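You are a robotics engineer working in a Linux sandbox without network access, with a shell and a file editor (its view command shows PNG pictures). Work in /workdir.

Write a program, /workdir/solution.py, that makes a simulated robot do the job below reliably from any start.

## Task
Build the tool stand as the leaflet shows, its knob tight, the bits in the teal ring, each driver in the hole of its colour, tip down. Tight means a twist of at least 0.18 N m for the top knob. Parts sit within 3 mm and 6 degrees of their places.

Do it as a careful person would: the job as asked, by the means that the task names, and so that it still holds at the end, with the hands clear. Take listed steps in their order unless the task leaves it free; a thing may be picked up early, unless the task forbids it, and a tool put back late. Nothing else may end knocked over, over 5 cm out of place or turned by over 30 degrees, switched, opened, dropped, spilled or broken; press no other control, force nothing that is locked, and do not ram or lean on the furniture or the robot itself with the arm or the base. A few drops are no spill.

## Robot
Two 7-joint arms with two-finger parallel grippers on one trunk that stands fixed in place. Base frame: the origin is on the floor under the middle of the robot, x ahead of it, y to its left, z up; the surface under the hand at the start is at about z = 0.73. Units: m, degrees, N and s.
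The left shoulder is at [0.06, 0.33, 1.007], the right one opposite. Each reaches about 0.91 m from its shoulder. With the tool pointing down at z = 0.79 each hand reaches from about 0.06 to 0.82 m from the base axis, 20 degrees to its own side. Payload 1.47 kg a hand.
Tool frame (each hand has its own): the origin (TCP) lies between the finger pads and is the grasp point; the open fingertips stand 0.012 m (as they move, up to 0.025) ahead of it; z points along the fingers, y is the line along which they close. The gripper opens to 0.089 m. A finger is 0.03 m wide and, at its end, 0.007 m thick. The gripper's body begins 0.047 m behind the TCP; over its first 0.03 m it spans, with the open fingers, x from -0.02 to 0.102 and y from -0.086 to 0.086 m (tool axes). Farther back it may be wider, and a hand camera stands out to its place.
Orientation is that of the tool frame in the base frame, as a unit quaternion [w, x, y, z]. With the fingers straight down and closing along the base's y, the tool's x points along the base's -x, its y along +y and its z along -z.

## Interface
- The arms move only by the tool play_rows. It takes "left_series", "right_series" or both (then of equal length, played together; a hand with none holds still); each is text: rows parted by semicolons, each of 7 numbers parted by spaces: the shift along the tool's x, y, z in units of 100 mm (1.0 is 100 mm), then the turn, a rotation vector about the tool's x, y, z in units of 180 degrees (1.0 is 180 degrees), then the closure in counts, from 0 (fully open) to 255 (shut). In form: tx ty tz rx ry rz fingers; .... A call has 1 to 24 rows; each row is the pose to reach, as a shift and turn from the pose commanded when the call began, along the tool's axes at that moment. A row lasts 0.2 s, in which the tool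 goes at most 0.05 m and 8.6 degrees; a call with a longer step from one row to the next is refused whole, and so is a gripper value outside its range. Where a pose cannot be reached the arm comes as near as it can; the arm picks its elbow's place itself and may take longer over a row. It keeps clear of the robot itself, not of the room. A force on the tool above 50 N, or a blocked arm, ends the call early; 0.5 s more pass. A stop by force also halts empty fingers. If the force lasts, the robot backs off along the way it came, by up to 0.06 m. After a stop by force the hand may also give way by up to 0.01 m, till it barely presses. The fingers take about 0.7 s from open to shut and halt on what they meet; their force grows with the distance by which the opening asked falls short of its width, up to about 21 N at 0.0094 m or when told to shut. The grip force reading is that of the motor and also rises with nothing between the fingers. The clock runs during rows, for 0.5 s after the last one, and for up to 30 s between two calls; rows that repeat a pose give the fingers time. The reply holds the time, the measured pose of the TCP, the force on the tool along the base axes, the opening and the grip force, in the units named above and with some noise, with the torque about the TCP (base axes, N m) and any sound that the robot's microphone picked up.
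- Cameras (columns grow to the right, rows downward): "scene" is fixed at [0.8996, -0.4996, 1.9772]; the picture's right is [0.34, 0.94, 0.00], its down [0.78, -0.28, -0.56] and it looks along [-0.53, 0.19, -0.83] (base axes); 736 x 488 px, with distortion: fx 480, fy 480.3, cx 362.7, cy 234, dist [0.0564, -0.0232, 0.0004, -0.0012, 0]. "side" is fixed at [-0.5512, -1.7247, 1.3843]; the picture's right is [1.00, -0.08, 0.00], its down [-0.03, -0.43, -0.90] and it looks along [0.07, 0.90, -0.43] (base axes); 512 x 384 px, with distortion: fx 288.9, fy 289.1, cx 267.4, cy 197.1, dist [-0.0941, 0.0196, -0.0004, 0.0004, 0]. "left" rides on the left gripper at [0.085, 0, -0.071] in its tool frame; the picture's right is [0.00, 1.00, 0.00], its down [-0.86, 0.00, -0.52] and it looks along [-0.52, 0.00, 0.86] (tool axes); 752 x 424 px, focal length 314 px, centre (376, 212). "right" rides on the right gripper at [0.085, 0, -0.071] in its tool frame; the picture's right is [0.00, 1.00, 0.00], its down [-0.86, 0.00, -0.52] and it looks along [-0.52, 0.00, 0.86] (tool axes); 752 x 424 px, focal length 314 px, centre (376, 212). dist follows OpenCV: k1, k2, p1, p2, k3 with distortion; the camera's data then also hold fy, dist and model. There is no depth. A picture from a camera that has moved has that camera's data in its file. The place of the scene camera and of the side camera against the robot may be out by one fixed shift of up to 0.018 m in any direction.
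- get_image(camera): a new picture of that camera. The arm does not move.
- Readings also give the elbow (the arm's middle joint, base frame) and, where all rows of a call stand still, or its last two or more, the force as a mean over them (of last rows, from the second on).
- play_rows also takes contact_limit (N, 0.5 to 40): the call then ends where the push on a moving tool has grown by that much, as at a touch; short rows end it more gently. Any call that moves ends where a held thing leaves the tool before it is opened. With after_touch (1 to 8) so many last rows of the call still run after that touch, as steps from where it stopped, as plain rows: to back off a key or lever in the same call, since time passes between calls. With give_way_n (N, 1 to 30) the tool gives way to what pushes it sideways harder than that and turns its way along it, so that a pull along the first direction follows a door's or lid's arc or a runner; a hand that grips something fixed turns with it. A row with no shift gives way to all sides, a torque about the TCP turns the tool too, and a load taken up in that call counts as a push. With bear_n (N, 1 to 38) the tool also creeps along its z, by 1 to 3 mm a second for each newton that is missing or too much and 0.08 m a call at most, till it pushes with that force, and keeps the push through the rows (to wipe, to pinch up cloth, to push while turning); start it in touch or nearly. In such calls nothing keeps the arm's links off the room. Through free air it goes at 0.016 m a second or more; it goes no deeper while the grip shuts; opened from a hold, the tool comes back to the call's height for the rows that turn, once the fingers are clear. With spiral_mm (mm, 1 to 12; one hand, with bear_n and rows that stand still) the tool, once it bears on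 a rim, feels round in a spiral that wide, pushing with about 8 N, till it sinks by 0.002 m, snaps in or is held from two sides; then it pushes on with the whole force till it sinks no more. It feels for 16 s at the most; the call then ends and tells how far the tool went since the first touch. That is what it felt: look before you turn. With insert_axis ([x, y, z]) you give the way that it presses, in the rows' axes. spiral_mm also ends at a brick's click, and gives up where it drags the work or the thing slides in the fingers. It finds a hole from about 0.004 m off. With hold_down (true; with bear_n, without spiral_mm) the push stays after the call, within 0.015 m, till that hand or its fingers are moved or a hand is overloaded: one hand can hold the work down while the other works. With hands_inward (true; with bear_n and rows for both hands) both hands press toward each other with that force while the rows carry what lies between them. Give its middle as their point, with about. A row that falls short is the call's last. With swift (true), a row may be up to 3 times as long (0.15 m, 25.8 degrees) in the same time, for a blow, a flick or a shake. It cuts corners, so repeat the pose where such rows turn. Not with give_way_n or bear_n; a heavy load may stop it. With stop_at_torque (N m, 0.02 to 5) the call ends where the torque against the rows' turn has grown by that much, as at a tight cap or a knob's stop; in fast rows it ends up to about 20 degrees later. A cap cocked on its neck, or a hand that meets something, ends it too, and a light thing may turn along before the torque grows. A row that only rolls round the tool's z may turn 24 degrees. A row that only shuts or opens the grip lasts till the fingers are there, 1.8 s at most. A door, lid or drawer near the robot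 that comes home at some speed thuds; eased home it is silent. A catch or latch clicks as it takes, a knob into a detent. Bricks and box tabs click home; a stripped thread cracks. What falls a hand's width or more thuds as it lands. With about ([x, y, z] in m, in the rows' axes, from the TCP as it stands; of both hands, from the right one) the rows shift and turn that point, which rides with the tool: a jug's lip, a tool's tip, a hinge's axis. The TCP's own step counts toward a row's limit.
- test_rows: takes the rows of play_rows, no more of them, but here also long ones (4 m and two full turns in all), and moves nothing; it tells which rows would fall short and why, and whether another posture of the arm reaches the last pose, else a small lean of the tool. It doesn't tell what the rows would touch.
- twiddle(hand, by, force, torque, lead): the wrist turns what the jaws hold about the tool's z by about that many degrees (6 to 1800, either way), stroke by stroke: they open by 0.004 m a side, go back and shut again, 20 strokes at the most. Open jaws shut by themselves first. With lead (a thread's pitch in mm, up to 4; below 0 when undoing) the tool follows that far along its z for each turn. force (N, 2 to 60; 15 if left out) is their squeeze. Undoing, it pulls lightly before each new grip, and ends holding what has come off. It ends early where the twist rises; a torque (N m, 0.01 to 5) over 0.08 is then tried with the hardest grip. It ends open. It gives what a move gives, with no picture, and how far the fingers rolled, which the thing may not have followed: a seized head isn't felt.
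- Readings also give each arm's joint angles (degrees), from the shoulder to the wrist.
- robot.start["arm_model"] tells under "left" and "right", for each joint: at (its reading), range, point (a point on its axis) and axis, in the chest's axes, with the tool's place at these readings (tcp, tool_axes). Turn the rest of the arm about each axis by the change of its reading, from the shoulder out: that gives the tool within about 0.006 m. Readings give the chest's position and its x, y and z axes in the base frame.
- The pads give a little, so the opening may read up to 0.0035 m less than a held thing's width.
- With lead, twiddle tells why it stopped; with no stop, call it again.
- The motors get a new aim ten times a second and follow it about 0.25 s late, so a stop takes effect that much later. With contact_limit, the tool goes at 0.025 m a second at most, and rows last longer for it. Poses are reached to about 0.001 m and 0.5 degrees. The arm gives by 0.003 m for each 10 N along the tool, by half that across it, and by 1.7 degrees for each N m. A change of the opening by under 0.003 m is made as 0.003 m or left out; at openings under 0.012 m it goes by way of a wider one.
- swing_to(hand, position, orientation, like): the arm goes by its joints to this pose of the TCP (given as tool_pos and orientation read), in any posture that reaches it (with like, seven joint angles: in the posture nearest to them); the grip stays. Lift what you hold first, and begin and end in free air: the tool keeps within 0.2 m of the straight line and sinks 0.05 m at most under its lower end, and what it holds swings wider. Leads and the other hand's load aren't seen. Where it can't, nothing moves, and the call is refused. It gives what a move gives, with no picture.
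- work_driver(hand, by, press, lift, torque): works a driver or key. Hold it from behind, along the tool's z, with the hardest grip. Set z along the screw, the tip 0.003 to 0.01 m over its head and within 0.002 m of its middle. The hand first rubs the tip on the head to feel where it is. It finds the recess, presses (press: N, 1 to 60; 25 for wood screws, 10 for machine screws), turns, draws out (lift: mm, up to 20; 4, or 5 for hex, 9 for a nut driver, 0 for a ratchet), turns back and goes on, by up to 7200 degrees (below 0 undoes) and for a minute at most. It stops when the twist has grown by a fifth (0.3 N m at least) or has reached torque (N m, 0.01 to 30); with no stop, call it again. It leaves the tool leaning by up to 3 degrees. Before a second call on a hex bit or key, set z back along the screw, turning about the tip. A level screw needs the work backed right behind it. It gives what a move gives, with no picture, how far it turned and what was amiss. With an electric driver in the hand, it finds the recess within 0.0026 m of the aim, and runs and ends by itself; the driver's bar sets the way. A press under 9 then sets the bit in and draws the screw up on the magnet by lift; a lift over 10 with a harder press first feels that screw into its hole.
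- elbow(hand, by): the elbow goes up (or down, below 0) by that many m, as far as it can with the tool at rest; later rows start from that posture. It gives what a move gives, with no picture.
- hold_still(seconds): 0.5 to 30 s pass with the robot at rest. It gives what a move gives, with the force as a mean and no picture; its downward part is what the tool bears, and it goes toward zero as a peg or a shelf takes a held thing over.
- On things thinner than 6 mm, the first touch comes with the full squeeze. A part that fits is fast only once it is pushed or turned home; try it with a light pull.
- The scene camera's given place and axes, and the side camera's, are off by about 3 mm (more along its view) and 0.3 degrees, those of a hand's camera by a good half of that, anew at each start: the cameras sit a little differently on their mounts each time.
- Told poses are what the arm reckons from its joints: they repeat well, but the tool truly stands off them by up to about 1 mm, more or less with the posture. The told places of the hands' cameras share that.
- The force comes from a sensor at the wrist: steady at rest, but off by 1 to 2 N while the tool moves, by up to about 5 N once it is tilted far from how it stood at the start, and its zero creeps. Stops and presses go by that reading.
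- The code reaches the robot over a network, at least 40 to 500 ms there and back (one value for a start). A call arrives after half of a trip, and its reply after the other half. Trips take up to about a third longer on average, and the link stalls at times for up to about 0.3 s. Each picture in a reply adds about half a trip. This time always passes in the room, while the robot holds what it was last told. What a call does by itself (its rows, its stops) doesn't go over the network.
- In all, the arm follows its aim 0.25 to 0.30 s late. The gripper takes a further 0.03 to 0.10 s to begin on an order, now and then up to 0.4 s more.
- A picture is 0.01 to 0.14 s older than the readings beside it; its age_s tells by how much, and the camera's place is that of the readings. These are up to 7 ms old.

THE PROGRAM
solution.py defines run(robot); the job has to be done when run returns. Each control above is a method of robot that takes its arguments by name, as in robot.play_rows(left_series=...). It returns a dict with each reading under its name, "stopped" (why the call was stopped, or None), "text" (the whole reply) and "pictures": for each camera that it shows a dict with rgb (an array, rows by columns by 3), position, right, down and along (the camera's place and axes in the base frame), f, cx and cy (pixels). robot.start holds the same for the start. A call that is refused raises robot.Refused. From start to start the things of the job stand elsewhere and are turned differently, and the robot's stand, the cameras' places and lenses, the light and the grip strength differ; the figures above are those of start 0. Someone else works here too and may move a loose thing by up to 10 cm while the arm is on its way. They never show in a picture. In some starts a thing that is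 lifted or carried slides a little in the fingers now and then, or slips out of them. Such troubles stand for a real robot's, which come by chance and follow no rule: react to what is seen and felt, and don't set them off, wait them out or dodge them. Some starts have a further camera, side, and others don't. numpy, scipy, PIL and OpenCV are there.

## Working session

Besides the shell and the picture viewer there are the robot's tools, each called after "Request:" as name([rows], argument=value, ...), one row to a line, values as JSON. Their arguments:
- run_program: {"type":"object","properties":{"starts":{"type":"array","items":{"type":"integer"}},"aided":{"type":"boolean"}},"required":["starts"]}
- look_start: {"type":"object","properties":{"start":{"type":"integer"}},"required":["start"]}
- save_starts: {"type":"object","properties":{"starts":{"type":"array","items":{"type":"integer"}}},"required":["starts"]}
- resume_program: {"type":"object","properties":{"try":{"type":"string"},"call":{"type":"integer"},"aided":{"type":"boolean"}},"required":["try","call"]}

Start 0 reads:
time: 0.0
left_tool_pos: [0.3715, 0.122, 1.072]
left_orientation: [0.0, 0.0, 1.0, 0.0]
left_wrist_force: [0.0, 0.0, 0.0]
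left_wrist_torque: [0.0, 0.0, 0.0]
left_opening: 0.089
left_finger_force: 0.0
left_joint angles: [60.9, -22.2, -22.1, 119.8, -8.3, 81.0, -138.4]
left_elbow: [0.0451, 0.397, 1.2969]
right_tool_pos: [0.4148, -0.2638, 1.0476]
right_orientation: [0.0, 0.0, 1.0, 0.0]
right_wrist_force: [0.0, 0.0, 0.0]
right_wrist_torque: [0.0, 0.0, 0.0]
right_opening: 0.089
right_finger_force: 0.0
right_joint angles: [87.3, -49.0, -52.2, 123.4, -36.6, 91.4, -134.0]
right_elbow: [0.0918, -0.532, 1.2241]
chest position: [0.0, 0.0001, 1.0072]
chest axes: [[1.0, 0.0004, 0.0], [-0.0004, 1.0, 0.0], [0.0, 0.0, 1.0]]
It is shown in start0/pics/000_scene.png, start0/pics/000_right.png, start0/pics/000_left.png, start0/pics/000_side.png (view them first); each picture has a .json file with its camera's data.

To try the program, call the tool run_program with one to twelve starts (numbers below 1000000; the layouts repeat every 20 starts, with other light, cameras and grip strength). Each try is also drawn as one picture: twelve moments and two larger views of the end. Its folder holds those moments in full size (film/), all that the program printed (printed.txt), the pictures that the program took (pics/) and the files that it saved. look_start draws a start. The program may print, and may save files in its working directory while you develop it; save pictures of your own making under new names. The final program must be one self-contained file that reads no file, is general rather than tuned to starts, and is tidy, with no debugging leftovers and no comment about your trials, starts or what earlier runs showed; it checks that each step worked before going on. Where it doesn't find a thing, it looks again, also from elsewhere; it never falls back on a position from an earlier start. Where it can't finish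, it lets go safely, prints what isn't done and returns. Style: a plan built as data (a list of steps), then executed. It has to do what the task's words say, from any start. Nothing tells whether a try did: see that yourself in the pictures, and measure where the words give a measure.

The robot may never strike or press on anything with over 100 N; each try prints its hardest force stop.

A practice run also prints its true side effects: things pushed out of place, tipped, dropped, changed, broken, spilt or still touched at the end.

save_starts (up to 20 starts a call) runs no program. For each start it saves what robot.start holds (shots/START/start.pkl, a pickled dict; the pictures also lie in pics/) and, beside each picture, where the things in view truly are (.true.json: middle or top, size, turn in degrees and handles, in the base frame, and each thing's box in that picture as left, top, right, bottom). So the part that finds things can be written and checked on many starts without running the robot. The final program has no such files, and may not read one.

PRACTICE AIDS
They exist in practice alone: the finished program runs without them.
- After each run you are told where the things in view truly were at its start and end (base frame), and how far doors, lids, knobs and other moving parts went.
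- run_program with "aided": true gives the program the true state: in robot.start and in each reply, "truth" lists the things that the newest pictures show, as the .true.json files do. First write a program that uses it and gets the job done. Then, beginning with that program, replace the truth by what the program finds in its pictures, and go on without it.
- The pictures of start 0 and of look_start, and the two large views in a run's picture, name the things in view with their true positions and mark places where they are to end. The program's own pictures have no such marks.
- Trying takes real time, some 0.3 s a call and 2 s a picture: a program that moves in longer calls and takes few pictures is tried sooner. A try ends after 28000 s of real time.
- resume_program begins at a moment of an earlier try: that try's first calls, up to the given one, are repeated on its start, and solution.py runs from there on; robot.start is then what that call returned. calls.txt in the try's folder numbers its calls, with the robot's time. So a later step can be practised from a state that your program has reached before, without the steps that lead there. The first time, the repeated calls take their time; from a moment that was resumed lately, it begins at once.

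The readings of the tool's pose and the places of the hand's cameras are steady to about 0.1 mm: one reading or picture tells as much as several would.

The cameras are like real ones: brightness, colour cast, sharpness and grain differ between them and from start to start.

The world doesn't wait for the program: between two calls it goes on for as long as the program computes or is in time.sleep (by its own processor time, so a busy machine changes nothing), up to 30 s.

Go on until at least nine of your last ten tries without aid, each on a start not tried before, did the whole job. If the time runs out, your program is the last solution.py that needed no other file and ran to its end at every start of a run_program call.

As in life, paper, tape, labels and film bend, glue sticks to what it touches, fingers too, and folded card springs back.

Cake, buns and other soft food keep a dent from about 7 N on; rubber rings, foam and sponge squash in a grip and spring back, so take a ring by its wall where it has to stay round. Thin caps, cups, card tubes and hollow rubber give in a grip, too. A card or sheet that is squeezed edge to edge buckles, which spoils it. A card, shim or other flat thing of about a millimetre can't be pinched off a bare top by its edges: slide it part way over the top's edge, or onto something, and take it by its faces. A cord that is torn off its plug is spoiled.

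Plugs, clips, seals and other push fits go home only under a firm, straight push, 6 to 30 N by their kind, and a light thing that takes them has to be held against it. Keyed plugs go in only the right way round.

```bash
cd /workdir; ls -laR . | head -50; nproc; free -g; python3 -c "import cv2, numpy, scipy; print(cv2.__version__, numpy.__version__, scipy.__version__)"; cat start0/pics/*.json
```

```text
.:
total 16
drwxr-xr-x  4 agent agent 4096 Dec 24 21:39 .
drwxr-xr-x 22 root  root  4096 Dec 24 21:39 ..
drwxr-xr-x  2 agent agent 4096 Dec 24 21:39 pics
drwxr-xr-x  3 agent agent 4096 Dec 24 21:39 start0

./pics:
total 8
drwxr-xr-x 2 agent agent 4096 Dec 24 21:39 .
drwxr-xr-x 4 agent agent 4096 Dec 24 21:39 ..

./start0:
total 12
drwxr-xr-x 3 agent agent 4096 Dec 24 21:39 .
drwxr-xr-x 4 agent agent 4096 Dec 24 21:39 ..
drwxr-xr-x 2 agent agent 4096 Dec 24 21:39 pics

./start0/pics:
total 1812
drwxr-xr-x 2 agent agent   4096 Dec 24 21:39 .
drwxr-xr-x 3 agent agent   4096 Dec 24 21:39 ..
-rw-r--r-- 1 agent agent    192 Jan  1  1970 000_left.json
-rw-r--r-- 1 agent agent 524971 Jan  1  1970 000_left.png
-rw-r--r-- 1 agent agent    196 Jan  1  1970 000_right.json
-rw-r--r-- 1 agent agent 459879 Jan  1  1970 000_right.png
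-rw-r--r-- 1 agent agent    277 Jan  1  1970 000_scene.json
-rw-r--r-- 1 agent agent 526915 Jan  1  1970 000_scene.png
-rw-r--r-- 1 agent agent    279 Jan  1  1970 000_side.json
-rw-r--r-- 1 agent agent 308502 Jan  1  1970 000_side.png
2
               total        used        free      shared  buff/cache   available
Mem:               3           0           3           0           0           3
Swap:              0           0           0
4.12.0 2.3.5 1.16.1
{"position": [0.2867, 0.1226, 1.1422], "right": [0.0, 1.0, 0.0009], "down": [0.8551, -0.0004, 0.5184], "along": [0.5184, 0.0008, -0.8551], "f": 313.8, "cx": 376.0, "cy": 212.0, "age_s": 0.027}{"position": [0.3293, -0.2644, 1.1181], "right": [-0.0006, 1.0, 0.0002], "down": [0.8555, 0.0004, 0.5177], "along": [0.5177, 0.0005, -0.8555], "f": 313.8, "cx": 376.0, "cy": 212.0, "age_s": 0.021}{"position": [0.8996, -0.4996, 1.9772], "right": [0.3361, 0.9418, 0.0], "down": [0.7775, -0.2774, -0.5643], "along": [-0.5315, 0.1897, -0.8256], "f": 480.0, "cx": 362.7, "cy": 234.0, "fy": 480.3, "dist": [0.0564, -0.0232, 0.0004, -0.0012, 0], "model": "radial", "age_s": 0.043}{"position": [-0.5512, -1.7247, 1.3843], "right": [0.9968, -0.0799, 0.0], "down": [-0.0341, -0.4251, -0.9045], "along": [0.0722, 0.9016, -0.4264], "f": 288.9, "cx": 267.4, "cy": 197.1, "fy": 289.1, "dist": [-0.0941, 0.0196, -0.0004, 0.0004, 0], "model": "radial", "age_s": 0.045}
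```

View /workdir/start0/pics/000_scene.png

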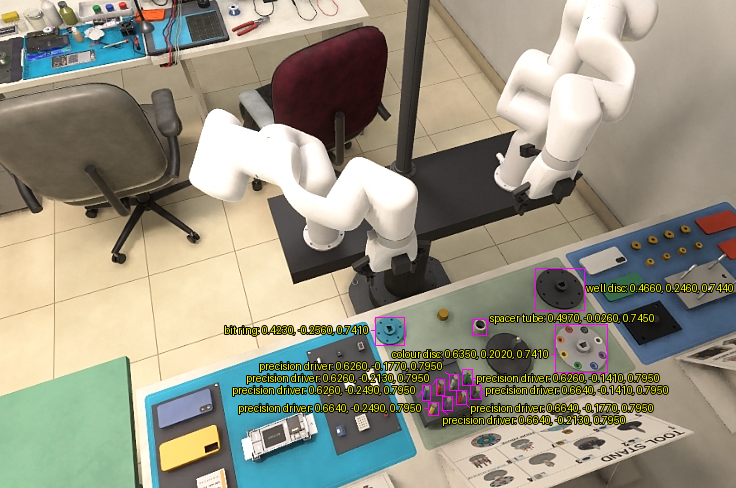

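View /workdir/start0/pics/000_right.png

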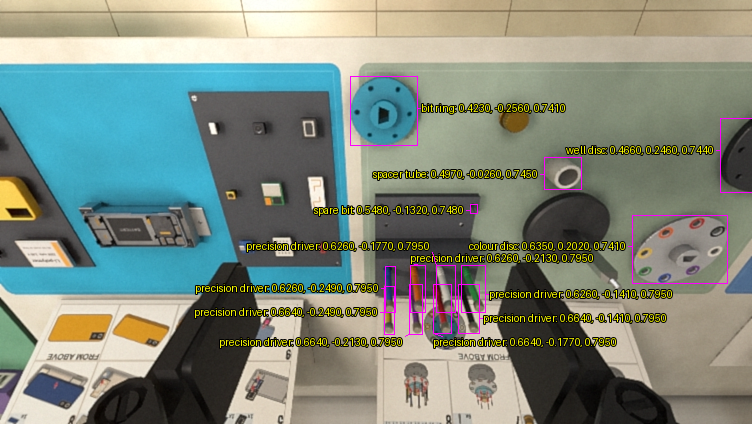

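View /workdir/start0/pics/000_left.png

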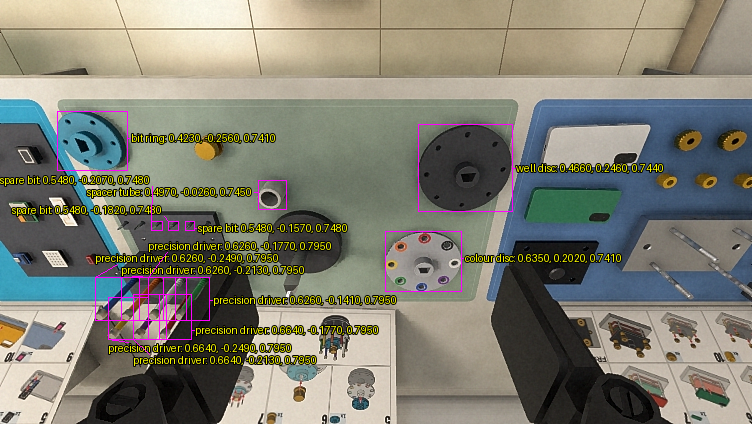

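View /workdir/start0/pics/000_side.png

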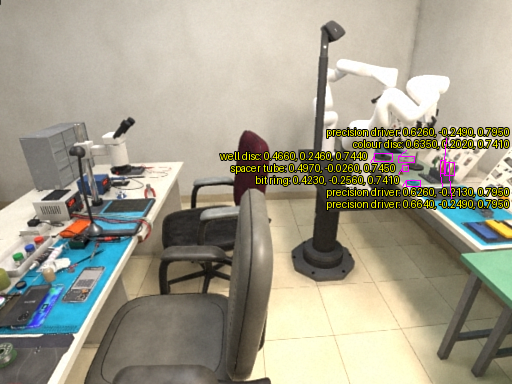

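Request:
save_starts(starts=[0,1,2,3,4,5,6,7,8,9,10,11,12,13,14,15,16,17,18,19])

```text
shots/0: start.pkl, pics/000_scene.true.json, pics/000_right.true.json, pics/000_left.true.json, pics/000_side.true.json
shots/1: start.pkl, pics/000_scene.true.json, pics/000_right.true.json, pics/000_left.true.json, pics/000_side.true.json
shots/2: start.pkl, pics/000_scene.true.json, pics/000_right.true.json, pics/000_left.true.json, pics/000_side.true.json
shots/3: start.pkl, pics/000_scene.true.json, pics/000_right.true.json, pics/000_left.true.json, pics/000_side.true.json
shots/4: start.pkl, pics/000_scene.true.json, pics/000_right.true.json, pics/000_left.true.json, pics/000_side.true.json
shots/5: start.pkl, pics/000_scene.true.json, pics/000_right.true.json, pics/000_left.true.json, pics/000_side.true.json
shots/6: start.pkl, pics/000_scene.true.json, pics/000_right.true.json, pics/000_left.true.json, pics/000_side.true.json
shots/7: start.pkl, pics/000_scene.true.json, pics/000_right.true.json, pics/000_left.true.json, pics/000_side.true.json
shots/8: start.pkl, pics/000_scene.true.json, pics/000_right.true.json, pics/000_left.true.json, pics/000_side.true.json
shots/9: start.pkl, pics/000_scene.true.json, pics/000_right.true.json, pics/000_left.true.json, pics/000_side.true.json
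shots/10: start.pkl, pics/000_scene.true.json, pics/000_right.true.json, pics/000_left.true.json, pics/000_side.true.json
shots/11: start.pkl, pics/000_scene.true.json, pics/000_right.true.json, pics/000_left.true.json, pics/000_side.true.json
shots/12: start.pkl, pics/000_scene.true.json, pics/000_right.true.json, pics/000_left.true.json, pics/000_side.true.json
shots/13: start.pkl, pics/000_scene.true.json, pics/000_right.true.json, pics/000_left.true.json, pics/000_side.true.json
shots/14: start.pkl, pics/000_scene.true.json, pics/000_right.true.json, pics/000_left.true.json, pics/000_side.true.json
shots/15: start.pkl, pics/000_scene.true.json, pics/000_right.true.json, pics/000_left.true.json, pics/000_side.true.json
shots/16: start.pkl, pics/000_scene.true.json, pics/000_right.true.json, pics/000_left.true.json, pics/000_side.true.json
shots/17: start.pkl, pics/000_scene.true.json, pics/000_right.true.json, pics/000_left.true.json, pics/000_side.true.json
shots/18: start.pkl, pics/000_scene.true.json, pics/000_right.true.json, pics/000_left.true.json, pics/000_side.true.json
shots/19: start.pkl, pics/000_scene.true.json, pics/000_right.true.json, pics/000_left.true.json, pics/000_side.true.json
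```

```bash
cd /workdir; ls -R shots/0; cat shots/0/pics/000_left.true.json; echo; cat shots/0/pics/000_right.true.json; echo; python3 -c "
import pickle
d=pickle.load(open('shots/0/start.pkl','rb'))
for k,v in d.items():
    if k=='pictures':
        for c,p in v.items(): print(c,{a:(b if a!='rgb' else b.shape) for a,b in p.items()})
    else: print(k,':',v)
"
```

```text
shots/0:
pics
start.pkl

shots/0/pics:
000_left.json
000_left.png
000_left.true.json
000_right.json
000_right.png
000_right.true.json
000_scene.json
000_scene.png
000_scene.true.json
000_side.json
000_side.png
000_side.true.json
{"time_s": 0.0, "things": [{"name": "well disc", "centre": [0.466, 0.246, 0.744], "size": [0.128, 0.128, 0.028], "yaw": -86.0, "tilt": 0, "foot_top_z": [0.73, 0.758], "box": [418, 124, 512, 211]}, {"name": "spacer tube", "centre": [0.497, -0.026, 0.745], "size": [0.032, 0.032, 0.03], "yaw": 8.0, "tilt": 0, "foot_top_z": [0.73, 0.76], "box": [258, 180, 286, 209]}, {"name": "colour disc", "centre": [0.635, 0.202, 0.741], "size": [0.128, 0.128, 0.022], "yaw": -88.0, "tilt": 0, "foot_top_z": [0.73, 0.752], "box": [385, 231, 461, 291]}, {"name": "bit ring", "centre": [0.423, -0.256, 0.741], "size": [0.078, 0.078, 0.022], "yaw": -2.0, "tilt": 0, "foot_top_z": [0.73, 0.752], "box": [57, 111, 127, 170]}, {"name": "precision driver", "centre": [0.664, -0.177, 0.795], "size": [0.012, 0.012, 0.122], "yaw": -90.0, "tilt": 1, "foot_top_z": [0.734, 0.856], "box": [159, 294, 191, 339]}, {"name": "precision driver", "centre": [0.626, -0.213, 0.795], "size": [0.012, 0.012, 0.122], "yaw": -90.0, "tilt": 1, "foot_top_z": [0.734, 0.856], "box": [121, 277, 163, 320]}, {"name": "precision driver", "centre": [0.664, -0.249, 0.795], "size": [0.012, 0.012, 0.122], "yaw": -90.0, "tilt": 1, "foot_top_z":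 [0.734, 0.856], "box": [108, 297, 148, 339]}, {"name": "precision driver", "centre": [0.626, -0.141, 0.795], "size": [0.012, 0.012, 0.122], "yaw": -90.0, "tilt": 1, "foot_top_z": [0.734, 0.856], "box": [175, 277, 209, 320]}, {"name": "precision driver", "centre": [0.626, -0.249, 0.795], "size": [0.012, 0.012, 0.122], "yaw": -90.0, "tilt": 1, "foot_top_z": [0.734, 0.856], "box": [95, 277, 139, 320]}, {"name": "precision driver", "centre": [0.664, -0.213, 0.795], "size": [0.012, 0.012, 0.122], "yaw": -90.0, "tilt": 1, "foot_top_z": [0.734, 0.856], "box": [133, 294, 166, 339]}, {"name": "precision driver", "centre": [0.626, -0.177, 0.795], "size": [0.012, 0.012, 0.122], "yaw": -90.0, "tilt": 1, "foot_top_z": [0.734, 0.856], "box": [148, 277, 186, 320]}, {"name": "precision driver", "centre": [0.664, -0.141, 0.795], "size": [0.012, 0.012, 0.122], "yaw": -90.0, "tilt": 1, "foot_top_z": [0.734, 0.856]}, {"name": "spare bit", "centre": [0.548, -0.132, 0.748], "size": [0.004, 0.004, 0.028], "yaw": -90.0, "tilt": 0, "foot_top_z": [0.734, 0.762]}, {"name": "spare bit", "centre": [0.548, -0.157, 0.748], "size": [0.004, 0.004, 0.028], "yaw": -90.0, "tilt": 0, "foot_top_z": [0.734, 0.762], "box": [185, 221, 194, 230]}, {"name": "spare bit", "centre": [0.548, -0.182, 0.748], "size": [0.004, 0.004, 0.028], "yaw": -90.0, "tilt": 0, "foot_top_z": [0.734, 0.762], "box": [168, 221, 178, 230]}, {"name": "spare bit", "centre": [0.548, -0.207, 0.748], "size": [0.004, 0.004, 0.028], "yaw": -90.0, "tilt": 0, "foot_top_z": [0.734, 0.762], "box": [151, 221, 162, 230]}]}
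{"time_s": 0.0, "things": [{"name": "well disc", "centre": [0.466, 0.246, 0.744], "size": [0.128, 0.128, 0.028], "yaw": -86.0, "tilt": 0, "foot_top_z": [0.73, 0.758], "box": [720, 118, 752, 192]}, {"name": "spacer tube", "centre": [0.497, -0.026, 0.745], "size": [0.032, 0.032, 0.03], "yaw": 8.0, "tilt": 0, "foot_top_z": [0.73, 0.76], "box": [544, 157, 581, 189]}, {"name": "colour disc", "centre": [0.635, 0.202, 0.741], "size": [0.128, 0.128, 0.022], "yaw": -88.0, "tilt": 0, "foot_top_z": [0.73, 0.752], "box": [632, 215, 727, 283]}, {"name": "bit ring", "centre": [0.423, -0.256, 0.741], "size": [0.078, 0.078, 0.022], "yaw": -2.0, "tilt": 0, "foot_top_z": [0.73, 0.752], "box": [350, 76, 417, 145]}, {"name": "precision driver", "centre": [0.664, -0.177, 0.795], "size": [0.012, 0.012, 0.122], "yaw": -90.0, "tilt": 1, "foot_top_z": [0.734, 0.856], "box": [433, 284, 451, 333]}, {"name": "precision driver", "centre": [0.626, -0.213, 0.795], "size": [0.012, 0.012, 0.122], "yaw": -90.0, "tilt": 1, "foot_top_z": [0.734, 0.856], "box": [410, 265, 425, 312]}, {"name": "precision driver", "centre": [0.664, -0.249, 0.795], "size": [0.012, 0.012, 0.122], "yaw": -90.0, "tilt": 1, "foot_top_z": [0.734, 0.856], "box": [384, 286, 394, 334]}, {"name": "precision driver", "centre": [0.626, -0.141, 0.795], "size": [0.012, 0.012, 0.122], "yaw": -90.0, "tilt": 1, "foot_top_z": [0.734, 0.856], "box": [461, 265, 485, 312]}, {"name": "precision driver", "centre": [0.626, -0.249, 0.795], "size": [0.012, 0.012, 0.122], "yaw": -90.0, "tilt": 1, "foot_top_z": [0.734, 0.856], "box": [385, 266, 395, 312]}, {"name": "precision driver", "centre": [0.664, -0.213, 0.795], "size": [0.012, 0.012, 0.122], "yaw": -90.0, "tilt": 1, "foot_top_z": [0.734, 0.856], "box": [409, 284, 422, 334]}, {"name": "precision driver",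 "centre": [0.626, -0.177, 0.795], "size": [0.012, 0.012, 0.122], "yaw": -90.0, "tilt": 1, "foot_top_z": [0.734, 0.856], "box": [436, 265, 455, 312]}, {"name": "precision driver", "centre": [0.664, -0.141, 0.795], "size": [0.012, 0.012, 0.122], "yaw": -90.0, "tilt": 1, "foot_top_z": [0.734, 0.856], "box": [458, 284, 479, 333]}, {"name": "spare bit", "centre": [0.548, -0.132, 0.748], "size": [0.004, 0.004, 0.028], "yaw": -90.0, "tilt": 0, "foot_top_z": [0.734, 0.762], "box": [470, 204, 477, 213]}, {"name": "spare bit", "centre": [0.548, -0.157, 0.748], "size": [0.004, 0.004, 0.028], "yaw": -90.0, "tilt": 0, "foot_top_z": [0.734, 0.762]}, {"name": "spare bit", "centre": [0.548, -0.182, 0.748], "size": [0.004, 0.004, 0.028], "yaw": -90.0, "tilt": 0, "foot_top_z": [0.734, 0.762]}, {"name": "spare bit", "centre": [0.548, -0.207, 0.748], "size": [0.004, 0.004, 0.028], "yaw": -90.0, "tilt": 0, "foot_top_z": [0.734, 0.762]}]}
stopped : None
text : time: 0.0
left_tool_pos: [0.3715, 0.122, 1.072]
left_orientation: [0.0, 0.0, 1.0, 0.0]
left_wrist_force: [0.0, 0.0, 0.0]
left_wrist_torque: [0.0, 0.0, 0.0]
left_opening: 0.089
left_finger_force: 0.0
left_joint angles: [60.9, -22.2, -22.1, 119.8, -8.3, 81.0, -138.4]
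left_elbow: [0.0451, 0.397, 1.2969]
right_tool_pos: [0.4148, -0.2638, 1.0476]
right_orientation: [0.0, 0.0, 1.0, 0.0]
right_wrist_force: [0.0, 0.0, 0.0]
right_wrist_torque: [0.0, 0.0, 0.0]
right_opening: 0.089
right_finger_force: 0.0
right_joint angles: [87.3, -49.0, -52.2, 123.4, -36.6, 91.4, -134.0]
right_elbow: [0.0918, -0.532, 1.2241]
chest position: [0.0, 0.0001, 1.0072]
chest axes: [[1.0, 0.0004, 0.0], [-0.0004, 1.0, 0.0], [0.0, 0.0, 1.0]]
time : 0.0
left_tool_pos : [0.3715, 0.122, 1.072]
left_orientation : [0.0, 0.0, 1.0, 0.0]
left_wrist_force : [0.0, 0.0, 0.0]
left_wrist_torque : [0.0, 0.0, 0.0]
left_opening : 0.089
left_finger_force : 0.0
left_joint angles : [60.9, -22.2, -22.1, 119.8, -8.3, 81.0, -138.4]
left_elbow : [0.0451, 0.397, 1.2969]
right_tool_pos : [0.4148, -0.2638, 1.0476]
right_orientation : [0.0, 0.0, 1.0, 0.0]
right_wrist_force : [0.0, 0.0, 0.0]
right_wrist_torque : [0.0, 0.0, 0.0]
right_opening : 0.089
right_finger_force : 0.0
right_joint angles : [87.3, -49.0, -52.2, 123.4, -36.6, 91.4, -134.0]
right_elbow : [0.0918, -0.532, 1.2241]
chest position : [0.0, 0.0001, 1.0072]
chest axes : [[1.0, 0.0004, 0.0], [-0.0004, 1.0, 0.0], [0.0, 0.0, 1.0]]
scene {'position': array([ 0.8996, -0.4996,  1.9772]), 'right': array([0.3361, 0.9418, 0.    ]), 'down': array([ 0.7775, -0.2774, -0.5643]), 'along': array([-0.5315,  0.1897, -0.8256]), 'f': 480.0, 'cx': 362.7, 'cy': 234.0, 'fy': 480.3, 'dist': array([ 0.0564, -0.0232,  0.0004, -0.0012,  0.    ]), 'model': 'radial', 'age_s': 0.043, 'rgb': (488, 736, 3)}
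right {'position': array([ 0.3293, -0.2644,  1.1181]), 'right': array([-6.e-04,  1.e+00,  2.e-04]), 'down': array([8.555e-01, 4.000e-04, 5.177e-01]), 'along': array([ 5.177e-01,  5.000e-04, -8.555e-01]), 'f': 313.8, 'cx': 376.0, 'cy': 212.0, 'age_s': 0.021, 'rgb': (424, 752, 3)}
left {'position': array([0.2867, 0.1226, 1.1422]), 'right': array([0.e+00, 1.e+00, 9.e-04]), 'down': array([ 8.551e-01, -4.000e-04,  5.184e-01]), 'along': array([ 5.184e-01,  8.000e-04, -8.551e-01]), 'f': 313.8, 'cx': 376.0, 'cy': 212.0, 'age_s': 0.027, 'rgb': (424, 752, 3)}
side {'position': array([-0.5512, -1.7247,  1.3843]), 'right': array([ 0.9968, -0.0799,  0.    ]), 'down': array([-0.0341, -0.4251, -0.9045]), 'along': array([ 0.0722,  0.9016, -0.4264]), 'f': 288.9, 'cx': 267.4, 'cy': 197.1, 'fy': 289.1, 'dist': array([-0.0941,  0.0196, -0.0004,  0.0004,  0.    ]), 'model': 'radial', 'age_s': 0.045, 'rgb': (384, 512, 3)}
arm_model : {'left': {'at': [60.95, -22.18, -22.09, 119.79, -8.3, 80.98, -138.35], 'range': [[-175.0, 175.0], [-116.0, 118.0], [-175.0, 175.0], [-3.0, 181.0], [-175.0, 175.0], [-95.0, 178.0], [-175.0, 175.0]], 'point': [[0.06, 0.33, 0.0], [0.06, 0.33, 0.0], [0.0063, 0.4267, 0.2713], [0.0454, 0.3969, 0.2897], [0.3145, 0.1724, 0.3119], [0.3145, 0.1724, 0.3119], [0.3714, 0.1219, 0.2149]], 'axis': [[0.0, 0.0, -1.0], [0.8742, 0.4856, 0.0], [0.1833, -0.33, -0.926], [0.6409, 0.7544, -0.142], [-0.738, 0.6564, 0.1564], [0.6647, 0.7471, 0.0007], [-0.0008, -0.0002, 1.0]], 'slides': [False, False, False, False, False, False, False], 'tcp': [0.3715, 0.122, 0.0651], 'tool_axes': [[-1.0, 0.0002, -0.0008], [0.0002, 1.0, 0.0002], [0.0008, 0.0002, -1.0]]}, 'right': {'at': [87.28, -48.99, -52.16, 123.41, -36.62, 91.44, -133.99], 'range': [[-175.0, 175.0], [-116.0, 118.0], [-175.0, 175.0], [-3.0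, 181.0], [-175.0, 175.0], [-95.0, 178.0], [-175.0, 175.0]], 'point': [[0.06, -0.33, 0.0], [0.06, -0.33, 0.0], [0.0495, -0.5509, 0.1923], [0.0919, -0.5317, 0.2166], [0.3618, -0.3185, 0.2873], [0.3618, -0.3185, 0.2873], [0.4146, -0.2638, 0.1903]], 'axis': [[0.0, 0.0, 1.0], [-0.9989, 0.0474, 0.0], [-0.0358, -0.7538, 0.6562], [-0.5882, 0.5467, 0.596], [0.6941, 0.7195, 0.025], [-0.7197, 0.6943, -0.0004], [0.0002, -0.0003, -1.0]], 'slides': [False, False, False, False, False, False, False], 'tcp': [0.4147, -0.2639, 0.0405], 'tool_axes': [[-1.0, -0.0004, -0.0002], [-0.0004, 1.0, -0.0003], [0.0002, -0.0003, -1.0]]}}
```

```bash
cd /workdir; mkdir -p v; cat > mont.py <<'E'
import sys, cv2, numpy as np
def mont(ims, cols, out, scale=1.0):
    ims=[cv2.resize(i,None,fx=scale,fy=scale,interpolation=cv2.INTER_CUBIC if scale>1 else cv2.INTER_AREA) if scale!=1 else i for i in ims]
    h=max(i.shape[0] for i in ims); w=max(i.shape[1] for i in ims)
    rows=(len(ims)+cols-1)//cols
    M=np.zeros((rows*h,cols*w,3),np.uint8)
    for k,i in enumerate(ims):
        M[k//cols*h:k//cols*h+i.shape[0],k%cols*w:k%cols*w+i.shape[1]]=i
    cv2.imwrite(out,M)
if __name__=='__main__':
    out=sys.argv[1]; cols=int(sys.argv[2]); sc=float(sys.argv[3])
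    mont([cv2.imread(f) for f in sys.argv[4:]],cols,out,sc)
E
python3 mont.py v/a.png 2 1 shots/{1,2,3,4,5,6}/pics/000_scene.png
python3 mont.py v/b.png 2 1 shots/{1,2,3}/pics/000_{left,right}.png
python3 - <<'E'
import json,pickle
for s in range(20):
    T={}
    for c in ['scene','left','right','side']:
        try: d=json.load(open(f'shots/{s}/pics/000_{c}.true.json'))
        except: continue
        for t in d['things']:
            T[(t['name'],tuple(t['centre']))]=t
    st=pickle.load(open(f'shots/{s}/start.pkl','rb'))
    print(s, st['left_tool_pos'], st['right_tool_pos'], st['chest position'], list(st['pictures']), st['pictures']['scene']['position'])
    for k,t in sorted(T.items()):
        if 'driver' in k[0] or 'spare' in k[0]: continue
        print('   ',k[0],t['centre'],t['yaw'],t['foot_top_z'])
    print('    drv',[k[1][:2] for k in sorted(T) if 'driver' in k[0]], [T[k]['yaw'] for k in sorted(T) if 'driver' in k[0]][:1])
    print('    bit',[k[1][:2] for k in sorted(T) if 'spare' in k[0]])
E
```

```text
0 [0.3715, 0.122, 1.072] [0.4148, -0.2638, 1.0476] [0.0, 0.0001, 1.0072] ['scene', 'right', 'left', 'side'] [ 0.8996 -0.4996  1.9772]
    bit ring [0.423, -0.256, 0.741] -2.0 [0.73, 0.752]
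    colour disc [0.635, 0.202, 0.741] -88.0 [0.73, 0.752]
    spacer tube [0.497, -0.026, 0.745] 8.0 [0.73, 0.76]
    well disc [0.466, 0.246, 0.744] -86.0 [0.73, 0.758]
    drv [(0.626, -0.249), (0.626, -0.213), (0.626, -0.177), (0.626, -0.141), (0.664, -0.249), (0.664, -0.213), (0.664, -0.177), (0.664, -0.141)] [-90.0]
    bit [(0.548, -0.207), (0.548, -0.182), (0.548, -0.157), (0.548, -0.132)]
1 [0.4129, 0.2101, 1.021] [0.4412, -0.1394, 1.0266] [0.0001, 0.0, 1.0069] ['scene', 'right', 'left', 'side'] [ 0.5103 -1.2148  1.792 ]
    bit ring [0.341, -0.132, 0.741] 103.0 [0.73, 0.752]
    colour disc [0.536, 0.297, 0.741] -100.0 [0.73, 0.752]
    spacer tube [0.358, 0.012, 0.745] 55.0 [0.73, 0.76]
    well disc [0.349, 0.34, 0.744] -117.0 [0.73, 0.758]
    drv [(0.526, -0.149), (0.526, -0.113), (0.526, -0.077), (0.526, -0.041), (0.564, -0.149), (0.564, -0.113), (0.564, -0.077), (0.564, -0.041)] [-90.0]
    bit [(0.448, -0.107), (0.448, -0.082), (0.448, -0.057), (0.448, -0.032)]
2 [0.453, 0.0939, 1.0471] [0.4982, -0.4097, 1.073] [0.0001, 0.0, 1.0072] ['scene', 'right', 'left', 'side'] [-0.663  -2.2713  2.1166]
    bit ring [0.403, -0.257, 0.741] -132.0 [0.73, 0.752]
    colour disc [0.59, 0.169, 0.741] -78.0 [0.73, 0.752]
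    spacer tube [0.444, -0.12, 0.745] -10.0 [0.73, 0.76]
    well disc [0.384, 0.147, 0.744] 127.0 [0.73, 0.758]
    drv [(0.576, -0.299), (0.576, -0.263), (0.576, -0.227), (0.576, -0.191), (0.614, -0.299), (0.614, -0.263), (0.614, -0.227), (0.614, -0.191)] [-90.0]
    bit [(0.498, -0.257), (0.498, -0.232), (0.498, -0.207), (0.498, -0.182)]
3 [0.4569, 0.0726, 0.9764] [0.4077, -0.2183, 1.043] [0.0, 0.0001, 1.0068] ['scene', 'right', 'left', 'side'] [ 0.1983 -1.5158  1.8337]
    bit ring [0.364, -0.117, 0.741] 76.0 [0.73, 0.752]
    colour disc [0.568, 0.242, 0.741] -75.0 [0.73, 0.752]
    spacer tube [0.451, -0.092, 0.745] -169.0 [0.73, 0.76]
    well disc [0.39, 0.244, 0.744] -102.0 [0.73, 0.758]
    drv [(0.576, -0.249), (0.576, -0.213), (0.576, -0.177), (0.576, -0.141), (0.614, -0.249), (0.614, -0.213), (0.614, -0.177), (0.614, -0.141)] [-90.0]
    bit [(0.498, -0.207), (0.498, -0.182), (0.498, -0.157), (0.498, -0.132)]
4 [0.462, 0.0028, 1.03] [0.4442, -0.4617, 1.0241] [-0.0, 0.0, 1.007] ['scene', 'right', 'left', 'side'] [ 0.7707 -0.7619  1.9798]
    bit ring [0.372, -0.145, 0.741] -68.0 [0.73, 0.752]
    colour disc [0.5, 0.207, 0.741] -94.0 [0.73, 0.752]
    spacer tube [0.572, 0.093, 0.745] 133.0 [0.73, 0.76]
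    well disc [0.364, 0.019, 0.744] 27.0 [0.73, 0.758]
    drv [(0.576, -0.299), (0.576, -0.263), (0.576, -0.227), (0.576, -0.191), (0.614, -0.299), (0.614, -0.263), (0.614, -0.227), (0.614, -0.191)] [-90.0]
    bit [(0.498, -0.257), (0.498, -0.232), (0.498, -0.207), (0.498, -0.182)]
5 [0.4589, 0.0607, 1.0101] [0.4324, -0.3725, 1.0375] [-0.0001, 0.0001, 1.0069] ['scene', 'right', 'left', 'side'] [-0.668  -1.5934  1.8368]
    bit ring [0.4, -0.36, 0.741] -37.0 [0.73, 0.752]
    colour disc [0.598, 0.104, 0.741] 89.0 [0.73, 0.752]
    spacer tube [0.35, -0.192, 0.745] -44.0 [0.73, 0.76]
    well disc [0.432, 0.067, 0.744] 93.0 [0.73, 0.758]
    drv [(0.576, -0.349), (0.576, -0.313), (0.576, -0.277), (0.576, -0.241), (0.614, -0.349), (0.614, -0.313), (0.614, -0.277), (0.614, -0.241)] [-90.0]
    bit [(0.498, -0.308), (0.498, -0.283), (0.498, -0.258), (0.498, -0.233)]
6 [0.4857, 0.0996, 1.0119] [0.3744, -0.272, 1.08] [0.0, -0.0001, 1.007] ['scene', 'right', 'left', 'side'] [0.7715 0.3579 1.8175]
    bit ring [0.308, -0.134, 0.741] 135.0 [0.73, 0.752]
    colour disc [0.526, 0.208, 0.741] -107.0 [0.73, 0.752]
    spacer tube [0.448, -0.084, 0.745] -169.0 [0.73, 0.76]
    well disc [0.348, 0.227, 0.744] -78.0 [0.73, 0.758]
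    drv [(0.526, -0.249), (0.526, -0.213), (0.526, -0.177), (0.526, -0.141), (0.564, -0.249), (0.564, -0.213), (0.564, -0.177), (0.564, -0.141)] [-90.0]
    bit [(0.448, -0.207), (0.448, -0.182), (0.448, -0.157), (0.448, -0.132)]
7 [0.3905, 0.0288, 1.0684] [0.4268, -0.3209, 1.0446] [0.0, 0.0001, 1.0069] ['scene', 'right', 'left', 'side'] [-0.5709 -1.8172  2.0593]
    bit ring [0.456, -0.207, 0.741] -36.0 [0.73, 0.752]
    colour disc [0.679, 0.131, 0.741] 177.0 [0.73, 0.752]
    spacer tube [0.497, 0.265, 0.745] 112.0 [0.73, 0.76]
    well disc [0.493, 0.115, 0.744] -174.0 [0.73, 0.758]
    drv [(0.626, -0.299), (0.626, -0.263), (0.626, -0.227), (0.626, -0.191), (0.664, -0.299), (0.664, -0.263), (0.664, -0.227), (0.664, -0.191)] [-90.0]
    bit [(0.548, -0.257), (0.548, -0.232), (0.548, -0.207), (0.548, -0.182)]
8 [0.4457, 0.1256, 1.0493] [0.3707, -0.277, 1.0728] [-0.0002, 0.0002, 1.0071] ['scene', 'right', 'left', 'side'] [-0.2797 -1.7136  2.2006]
    bit ring [0.681, -0.322, 0.741] -19.0 [0.73, 0.752]
    colour disc [0.585, 0.251, 0.741] 78.0 [0.73, 0.752]
    spacer tube [0.425, -0.028, 0.745] 98.0 [0.73, 0.76]
    well disc [0.401, 0.169, 0.744] -24.0 [0.73, 0.758]
    drv [(0.576, -0.249), (0.576, -0.213), (0.576, -0.177), (0.576, -0.141), (0.614, -0.249), (0.614, -0.213), (0.614, -0.177), (0.614, -0.141)] [-90.0]
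    bit [(0.498, -0.207), (0.498, -0.182), (0.498, -0.157), (0.498, -0.132)]
9 [0.3903, 0.0304, 1.0606] [0.4669, -0.3799, 1.0569] [0.0002, -0.0002, 1.0072] ['scene', 'right', 'left', 'side'] [-0.7456  0.4705  2.1358]
    bit ring [0.284, -0.177, 0.741] 151.0 [0.73, 0.752]
    colour disc [0.482, 0.148, 0.741] -172.0 [0.73, 0.752]
    spacer tube [0.276, -0.024, 0.745] 145.0 [0.73, 0.76]
    well disc [0.313, 0.161, 0.744] -100.0 [0.73, 0.758]
    drv [(0.476, -0.299), (0.476, -0.263), (0.476, -0.227), (0.476, -0.191), (0.514, -0.299), (0.514, -0.263), (0.514, -0.227), (0.514, -0.191)] [-90.0]
    bit [(0.398, -0.258), (0.398, -0.233), (0.398, -0.208), (0.398, -0.183)]
10 [0.4532, 0.2027, 1.0013] [0.4658, -0.227, 0.9994] [0.0001, -0.0001, 1.007] ['scene', 'right', 'left', 'side'] [-0.8006  0.7669  2.0463]
    bit ring [0.298, 0.033, 0.741] -166.0 [0.73, 0.752]
    colour disc [0.478, 0.273, 0.741] -177.0 [0.73, 0.752]
    well disc [0.284, 0.367, 0.744] 88.0 [0.73, 0.758]
    drv [(0.476, -0.149), (0.476, -0.113), (0.476, -0.077), (0.476, -0.041), (0.514, -0.149), (0.514, -0.113), (0.514, -0.077), (0.514, -0.041)] [-90.0]
    bit [(0.398, -0.132), (0.398, -0.107), (0.398, -0.082), (0.398, -0.057), (0.398, -0.032)]
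11 [0.4366, 0.1534, 1.0531] [0.4351, -0.1591, 1.0212] [0.0, 0.0001, 1.0069] ['scene', 'right', 'left', 'side'] [0.733  0.127  1.9739]
    bit ring [0.326, -0.038, 0.741] -20.0 [0.73, 0.752]
    colour disc [0.5, 0.271, 0.741] -107.0 [0.73, 0.752]
    spacer tube [0.289, 0.052, 0.745] -2.0 [0.73, 0.76]
    well disc [0.293, 0.269, 0.744] -112.0 [0.73, 0.758]
    drv [(0.476, -0.149), (0.476, -0.113), (0.476, -0.077), (0.476, -0.041), (0.514, -0.149), (0.514, -0.113), (0.514, -0.077), (0.514, -0.041)] [-90.0]
    bit [(0.398, -0.107), (0.398, -0.082), (0.398, -0.057), (0.398, -0.032)]
12 [0.4522, 0.0986, 0.9863] [0.5452, -0.2476, 0.9804] [-0.0002, 0.0001, 1.0071] ['scene', 'right', 'left', 'side'] [ 0.868  -0.0064  1.9921]
    bit ring [0.353, -0.171, 0.741] -129.0 [0.73, 0.752]
    colour disc [0.648, 0.295, 0.741] 74.0 [0.73, 0.752]
    spacer tube [0.385, 0.005, 0.745] 177.0 [0.73, 0.76]
    well disc [0.404, 0.235, 0.744] -85.0 [0.73, 0.758]
    drv [(0.576, -0.199), (0.576, -0.163), (0.576, -0.127), (0.576, -0.091), (0.614, -0.199), (0.614, -0.163), (0.614, -0.127), (0.614, -0.091)] [-90.0]
    bit [(0.498, -0.157), (0.498, -0.132), (0.498, -0.107), (0.498, -0.082)]
13 [0.3886, 0.0481, 1.081] [0.4812, -0.2856, 1.0271] [0.0, 0.0, 1.0068] ['scene', 'right', 'left', 'side'] [0.7032 0.7404 2.2077]
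    bit ring [0.392, -0.243, 0.741] -167.0 [0.73, 0.752]
    colour disc [0.577, 0.203, 0.741] -22.0 [0.73, 0.752]
    spacer tube [0.349, -0.131, 0.745] -38.0 [0.73, 0.76]
    well disc [0.381, 0.133, 0.744] 69.0 [0.73, 0.758]
    drv [(0.576, -0.249), (0.576, -0.213), (0.576, -0.177), (0.576, -0.141), (0.614, -0.249), (0.614, -0.213), (0.614, -0.177), (0.614, -0.141)] [-90.0]
    bit [(0.498, -0.207), (0.498, -0.182), (0.498, -0.157), (0.498, -0.132)]
14 [0.3814, 0.0898, 1.0585] [0.4334, -0.3404, 0.995] [-0.0, -0.0, 1.0069] ['scene', 'right', 'left', 'side'] [0.6856 0.8108 1.403 ]
    bit ring [0.303, -0.085, 0.741] 113.0 [0.73, 0.752]
    colour disc [0.481, 0.262, 0.741] -83.0 [0.73, 0.752]
    spacer tube [0.327, -0.264, 0.745] 160.0 [0.73, 0.76]
    well disc [0.284, 0.221, 0.744] -95.0 [0.73, 0.758]
    drv [(0.476, -0.249), (0.476, -0.213), (0.476, -0.177), (0.476, -0.141), (0.514, -0.249), (0.514, -0.213), (0.514, -0.177), (0.514, -0.141)] [-90.0]
    bit [(0.398, -0.207), (0.398, -0.182), (0.398, -0.157), (0.398, -0.132)]
15 [0.4638, 0.206, 1.0037] [0.4369, -0.1533, 1.0149] [-0.0001, -0.0001, 1.0068] ['scene', 'right', 'left', 'side'] [ 0.6578 -0.6502  2.0883]
    bit ring [0.362, 0.144, 0.741] 76.0 [0.73, 0.752]
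    colour disc [0.497, 0.315, 0.741] -171.0 [0.73, 0.752]
    spacer tube [0.454, 0.013, 0.745] 161.0 [0.73, 0.76]
    well disc [0.331, 0.351, 0.744] -94.0 [0.73, 0.758]
    drv [(0.526, -0.149), (0.526, -0.113), (0.526, -0.077), (0.526, -0.041), (0.564, -0.149), (0.564, -0.113), (0.564, -0.077), (0.564, -0.041)] [-90.0]
    bit [(0.448, -0.107), (0.448, -0.082), (0.448, -0.057), (0.448, -0.032)]
16 [0.3899, 0.0376, 1.0848] [0.471, -0.3703, 1.0019] [-0.0, -0.0, 1.0073] ['scene', 'right', 'left', 'side'] [0.4097 0.4249 2.0679]
    bit ring [0.466, -0.093, 0.741] 86.0 [0.73, 0.752]
    colour disc [0.631, 0.115, 0.741] -94.0 [0.73, 0.752]
    spacer tube [0.485, -0.253, 0.745] -19.0 [0.73, 0.76]
    well disc [0.448, 0.07, 0.744] 25.0 [0.73, 0.758]
    drv [(0.626, -0.349), (0.626, -0.313), (0.626, -0.277), (0.626, -0.241), (0.664, -0.349), (0.664, -0.313), (0.664, -0.277), (0.664, -0.241)] [-90.0]
    bit [(0.548, -0.308), (0.548, -0.283), (0.548, -0.258), (0.548, -0.233)]
17 [0.3882, 0.0504, 1.0656] [0.4134, -0.3252, 1.0722] [0.0001, 0.0001, 1.0069] ['scene', 'right', 'left', 'side'] [-0.4562 -2.3648  1.9908]
    bit ring [0.389, -0.166, 0.741] 115.0 [0.73, 0.752]
    colour disc [0.592, 0.144, 0.741] -13.0 [0.73, 0.752]
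    spacer tube [0.377, -0.299, 0.745] 133.0 [0.73, 0.76]
    well disc [0.409, 0.145, 0.744] -45.0 [0.73, 0.758]
    drv [(0.576, -0.299), (0.576, -0.263), (0.576, -0.227), (0.576, -0.191), (0.614, -0.299), (0.614, -0.263), (0.614, -0.227), (0.614, -0.191)] [-90.0]
    bit [(0.498, -0.257), (0.498, -0.232), (0.498, -0.207), (0.498, -0.182)]
18 [0.5215, 0.083, 1.0295] [0.4954, -0.4191, 0.9748] [-0.0001, -0.0, 1.0069] ['scene', 'right', 'left', 'side'] [ 0.0385 -1.743   2.1139]
    bit ring [0.249, -0.246, 0.741] -169.0 [0.73, 0.752]
    colour disc [0.49, 0.199, 0.741] 9.0 [0.73, 0.752]
    spacer tube [0.341, -0.004, 0.745] 6.0 [0.73, 0.76]
    well disc [0.313, 0.204, 0.744] -25.0 [0.73, 0.758]
    drv [(0.476, -0.249), (0.476, -0.213), (0.476, -0.177), (0.476, -0.141), (0.514, -0.249), (0.514, -0.213), (0.514, -0.177), (0.514, -0.141)] [-90.0]
    bit [(0.398, -0.208), (0.398, -0.183), (0.398, -0.158), (0.398, -0.133)]
19 [0.4616, 0.0334, 0.9993] [0.4342, -0.4713, 1.0122] [0.0, 0.0, 1.007] ['scene', 'right', 'left', 'side'] [ 0.6454 -0.6021  2.1605]
    bit ring [0.339, -0.104, 0.741] -121.0 [0.73, 0.752]
    colour disc [0.514, 0.134, 0.741] -83.0 [0.73, 0.752]
    spacer tube [0.365, -0.285, 0.745] -83.0 [0.73, 0.76]
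    well disc [0.336, 0.137, 0.744] -25.0 [0.73, 0.758]
    drv [(0.526, -0.349), (0.526, -0.313), (0.526, -0.277), (0.526, -0.241), (0.564, -0.349), (0.564, -0.313), (0.564, -0.277), (0.564, -0.241)] [-90.0]
    bit [(0.448, -0.307), (0.448, -0.282), (0.448, -0.257), (0.448, -0.232)]
```

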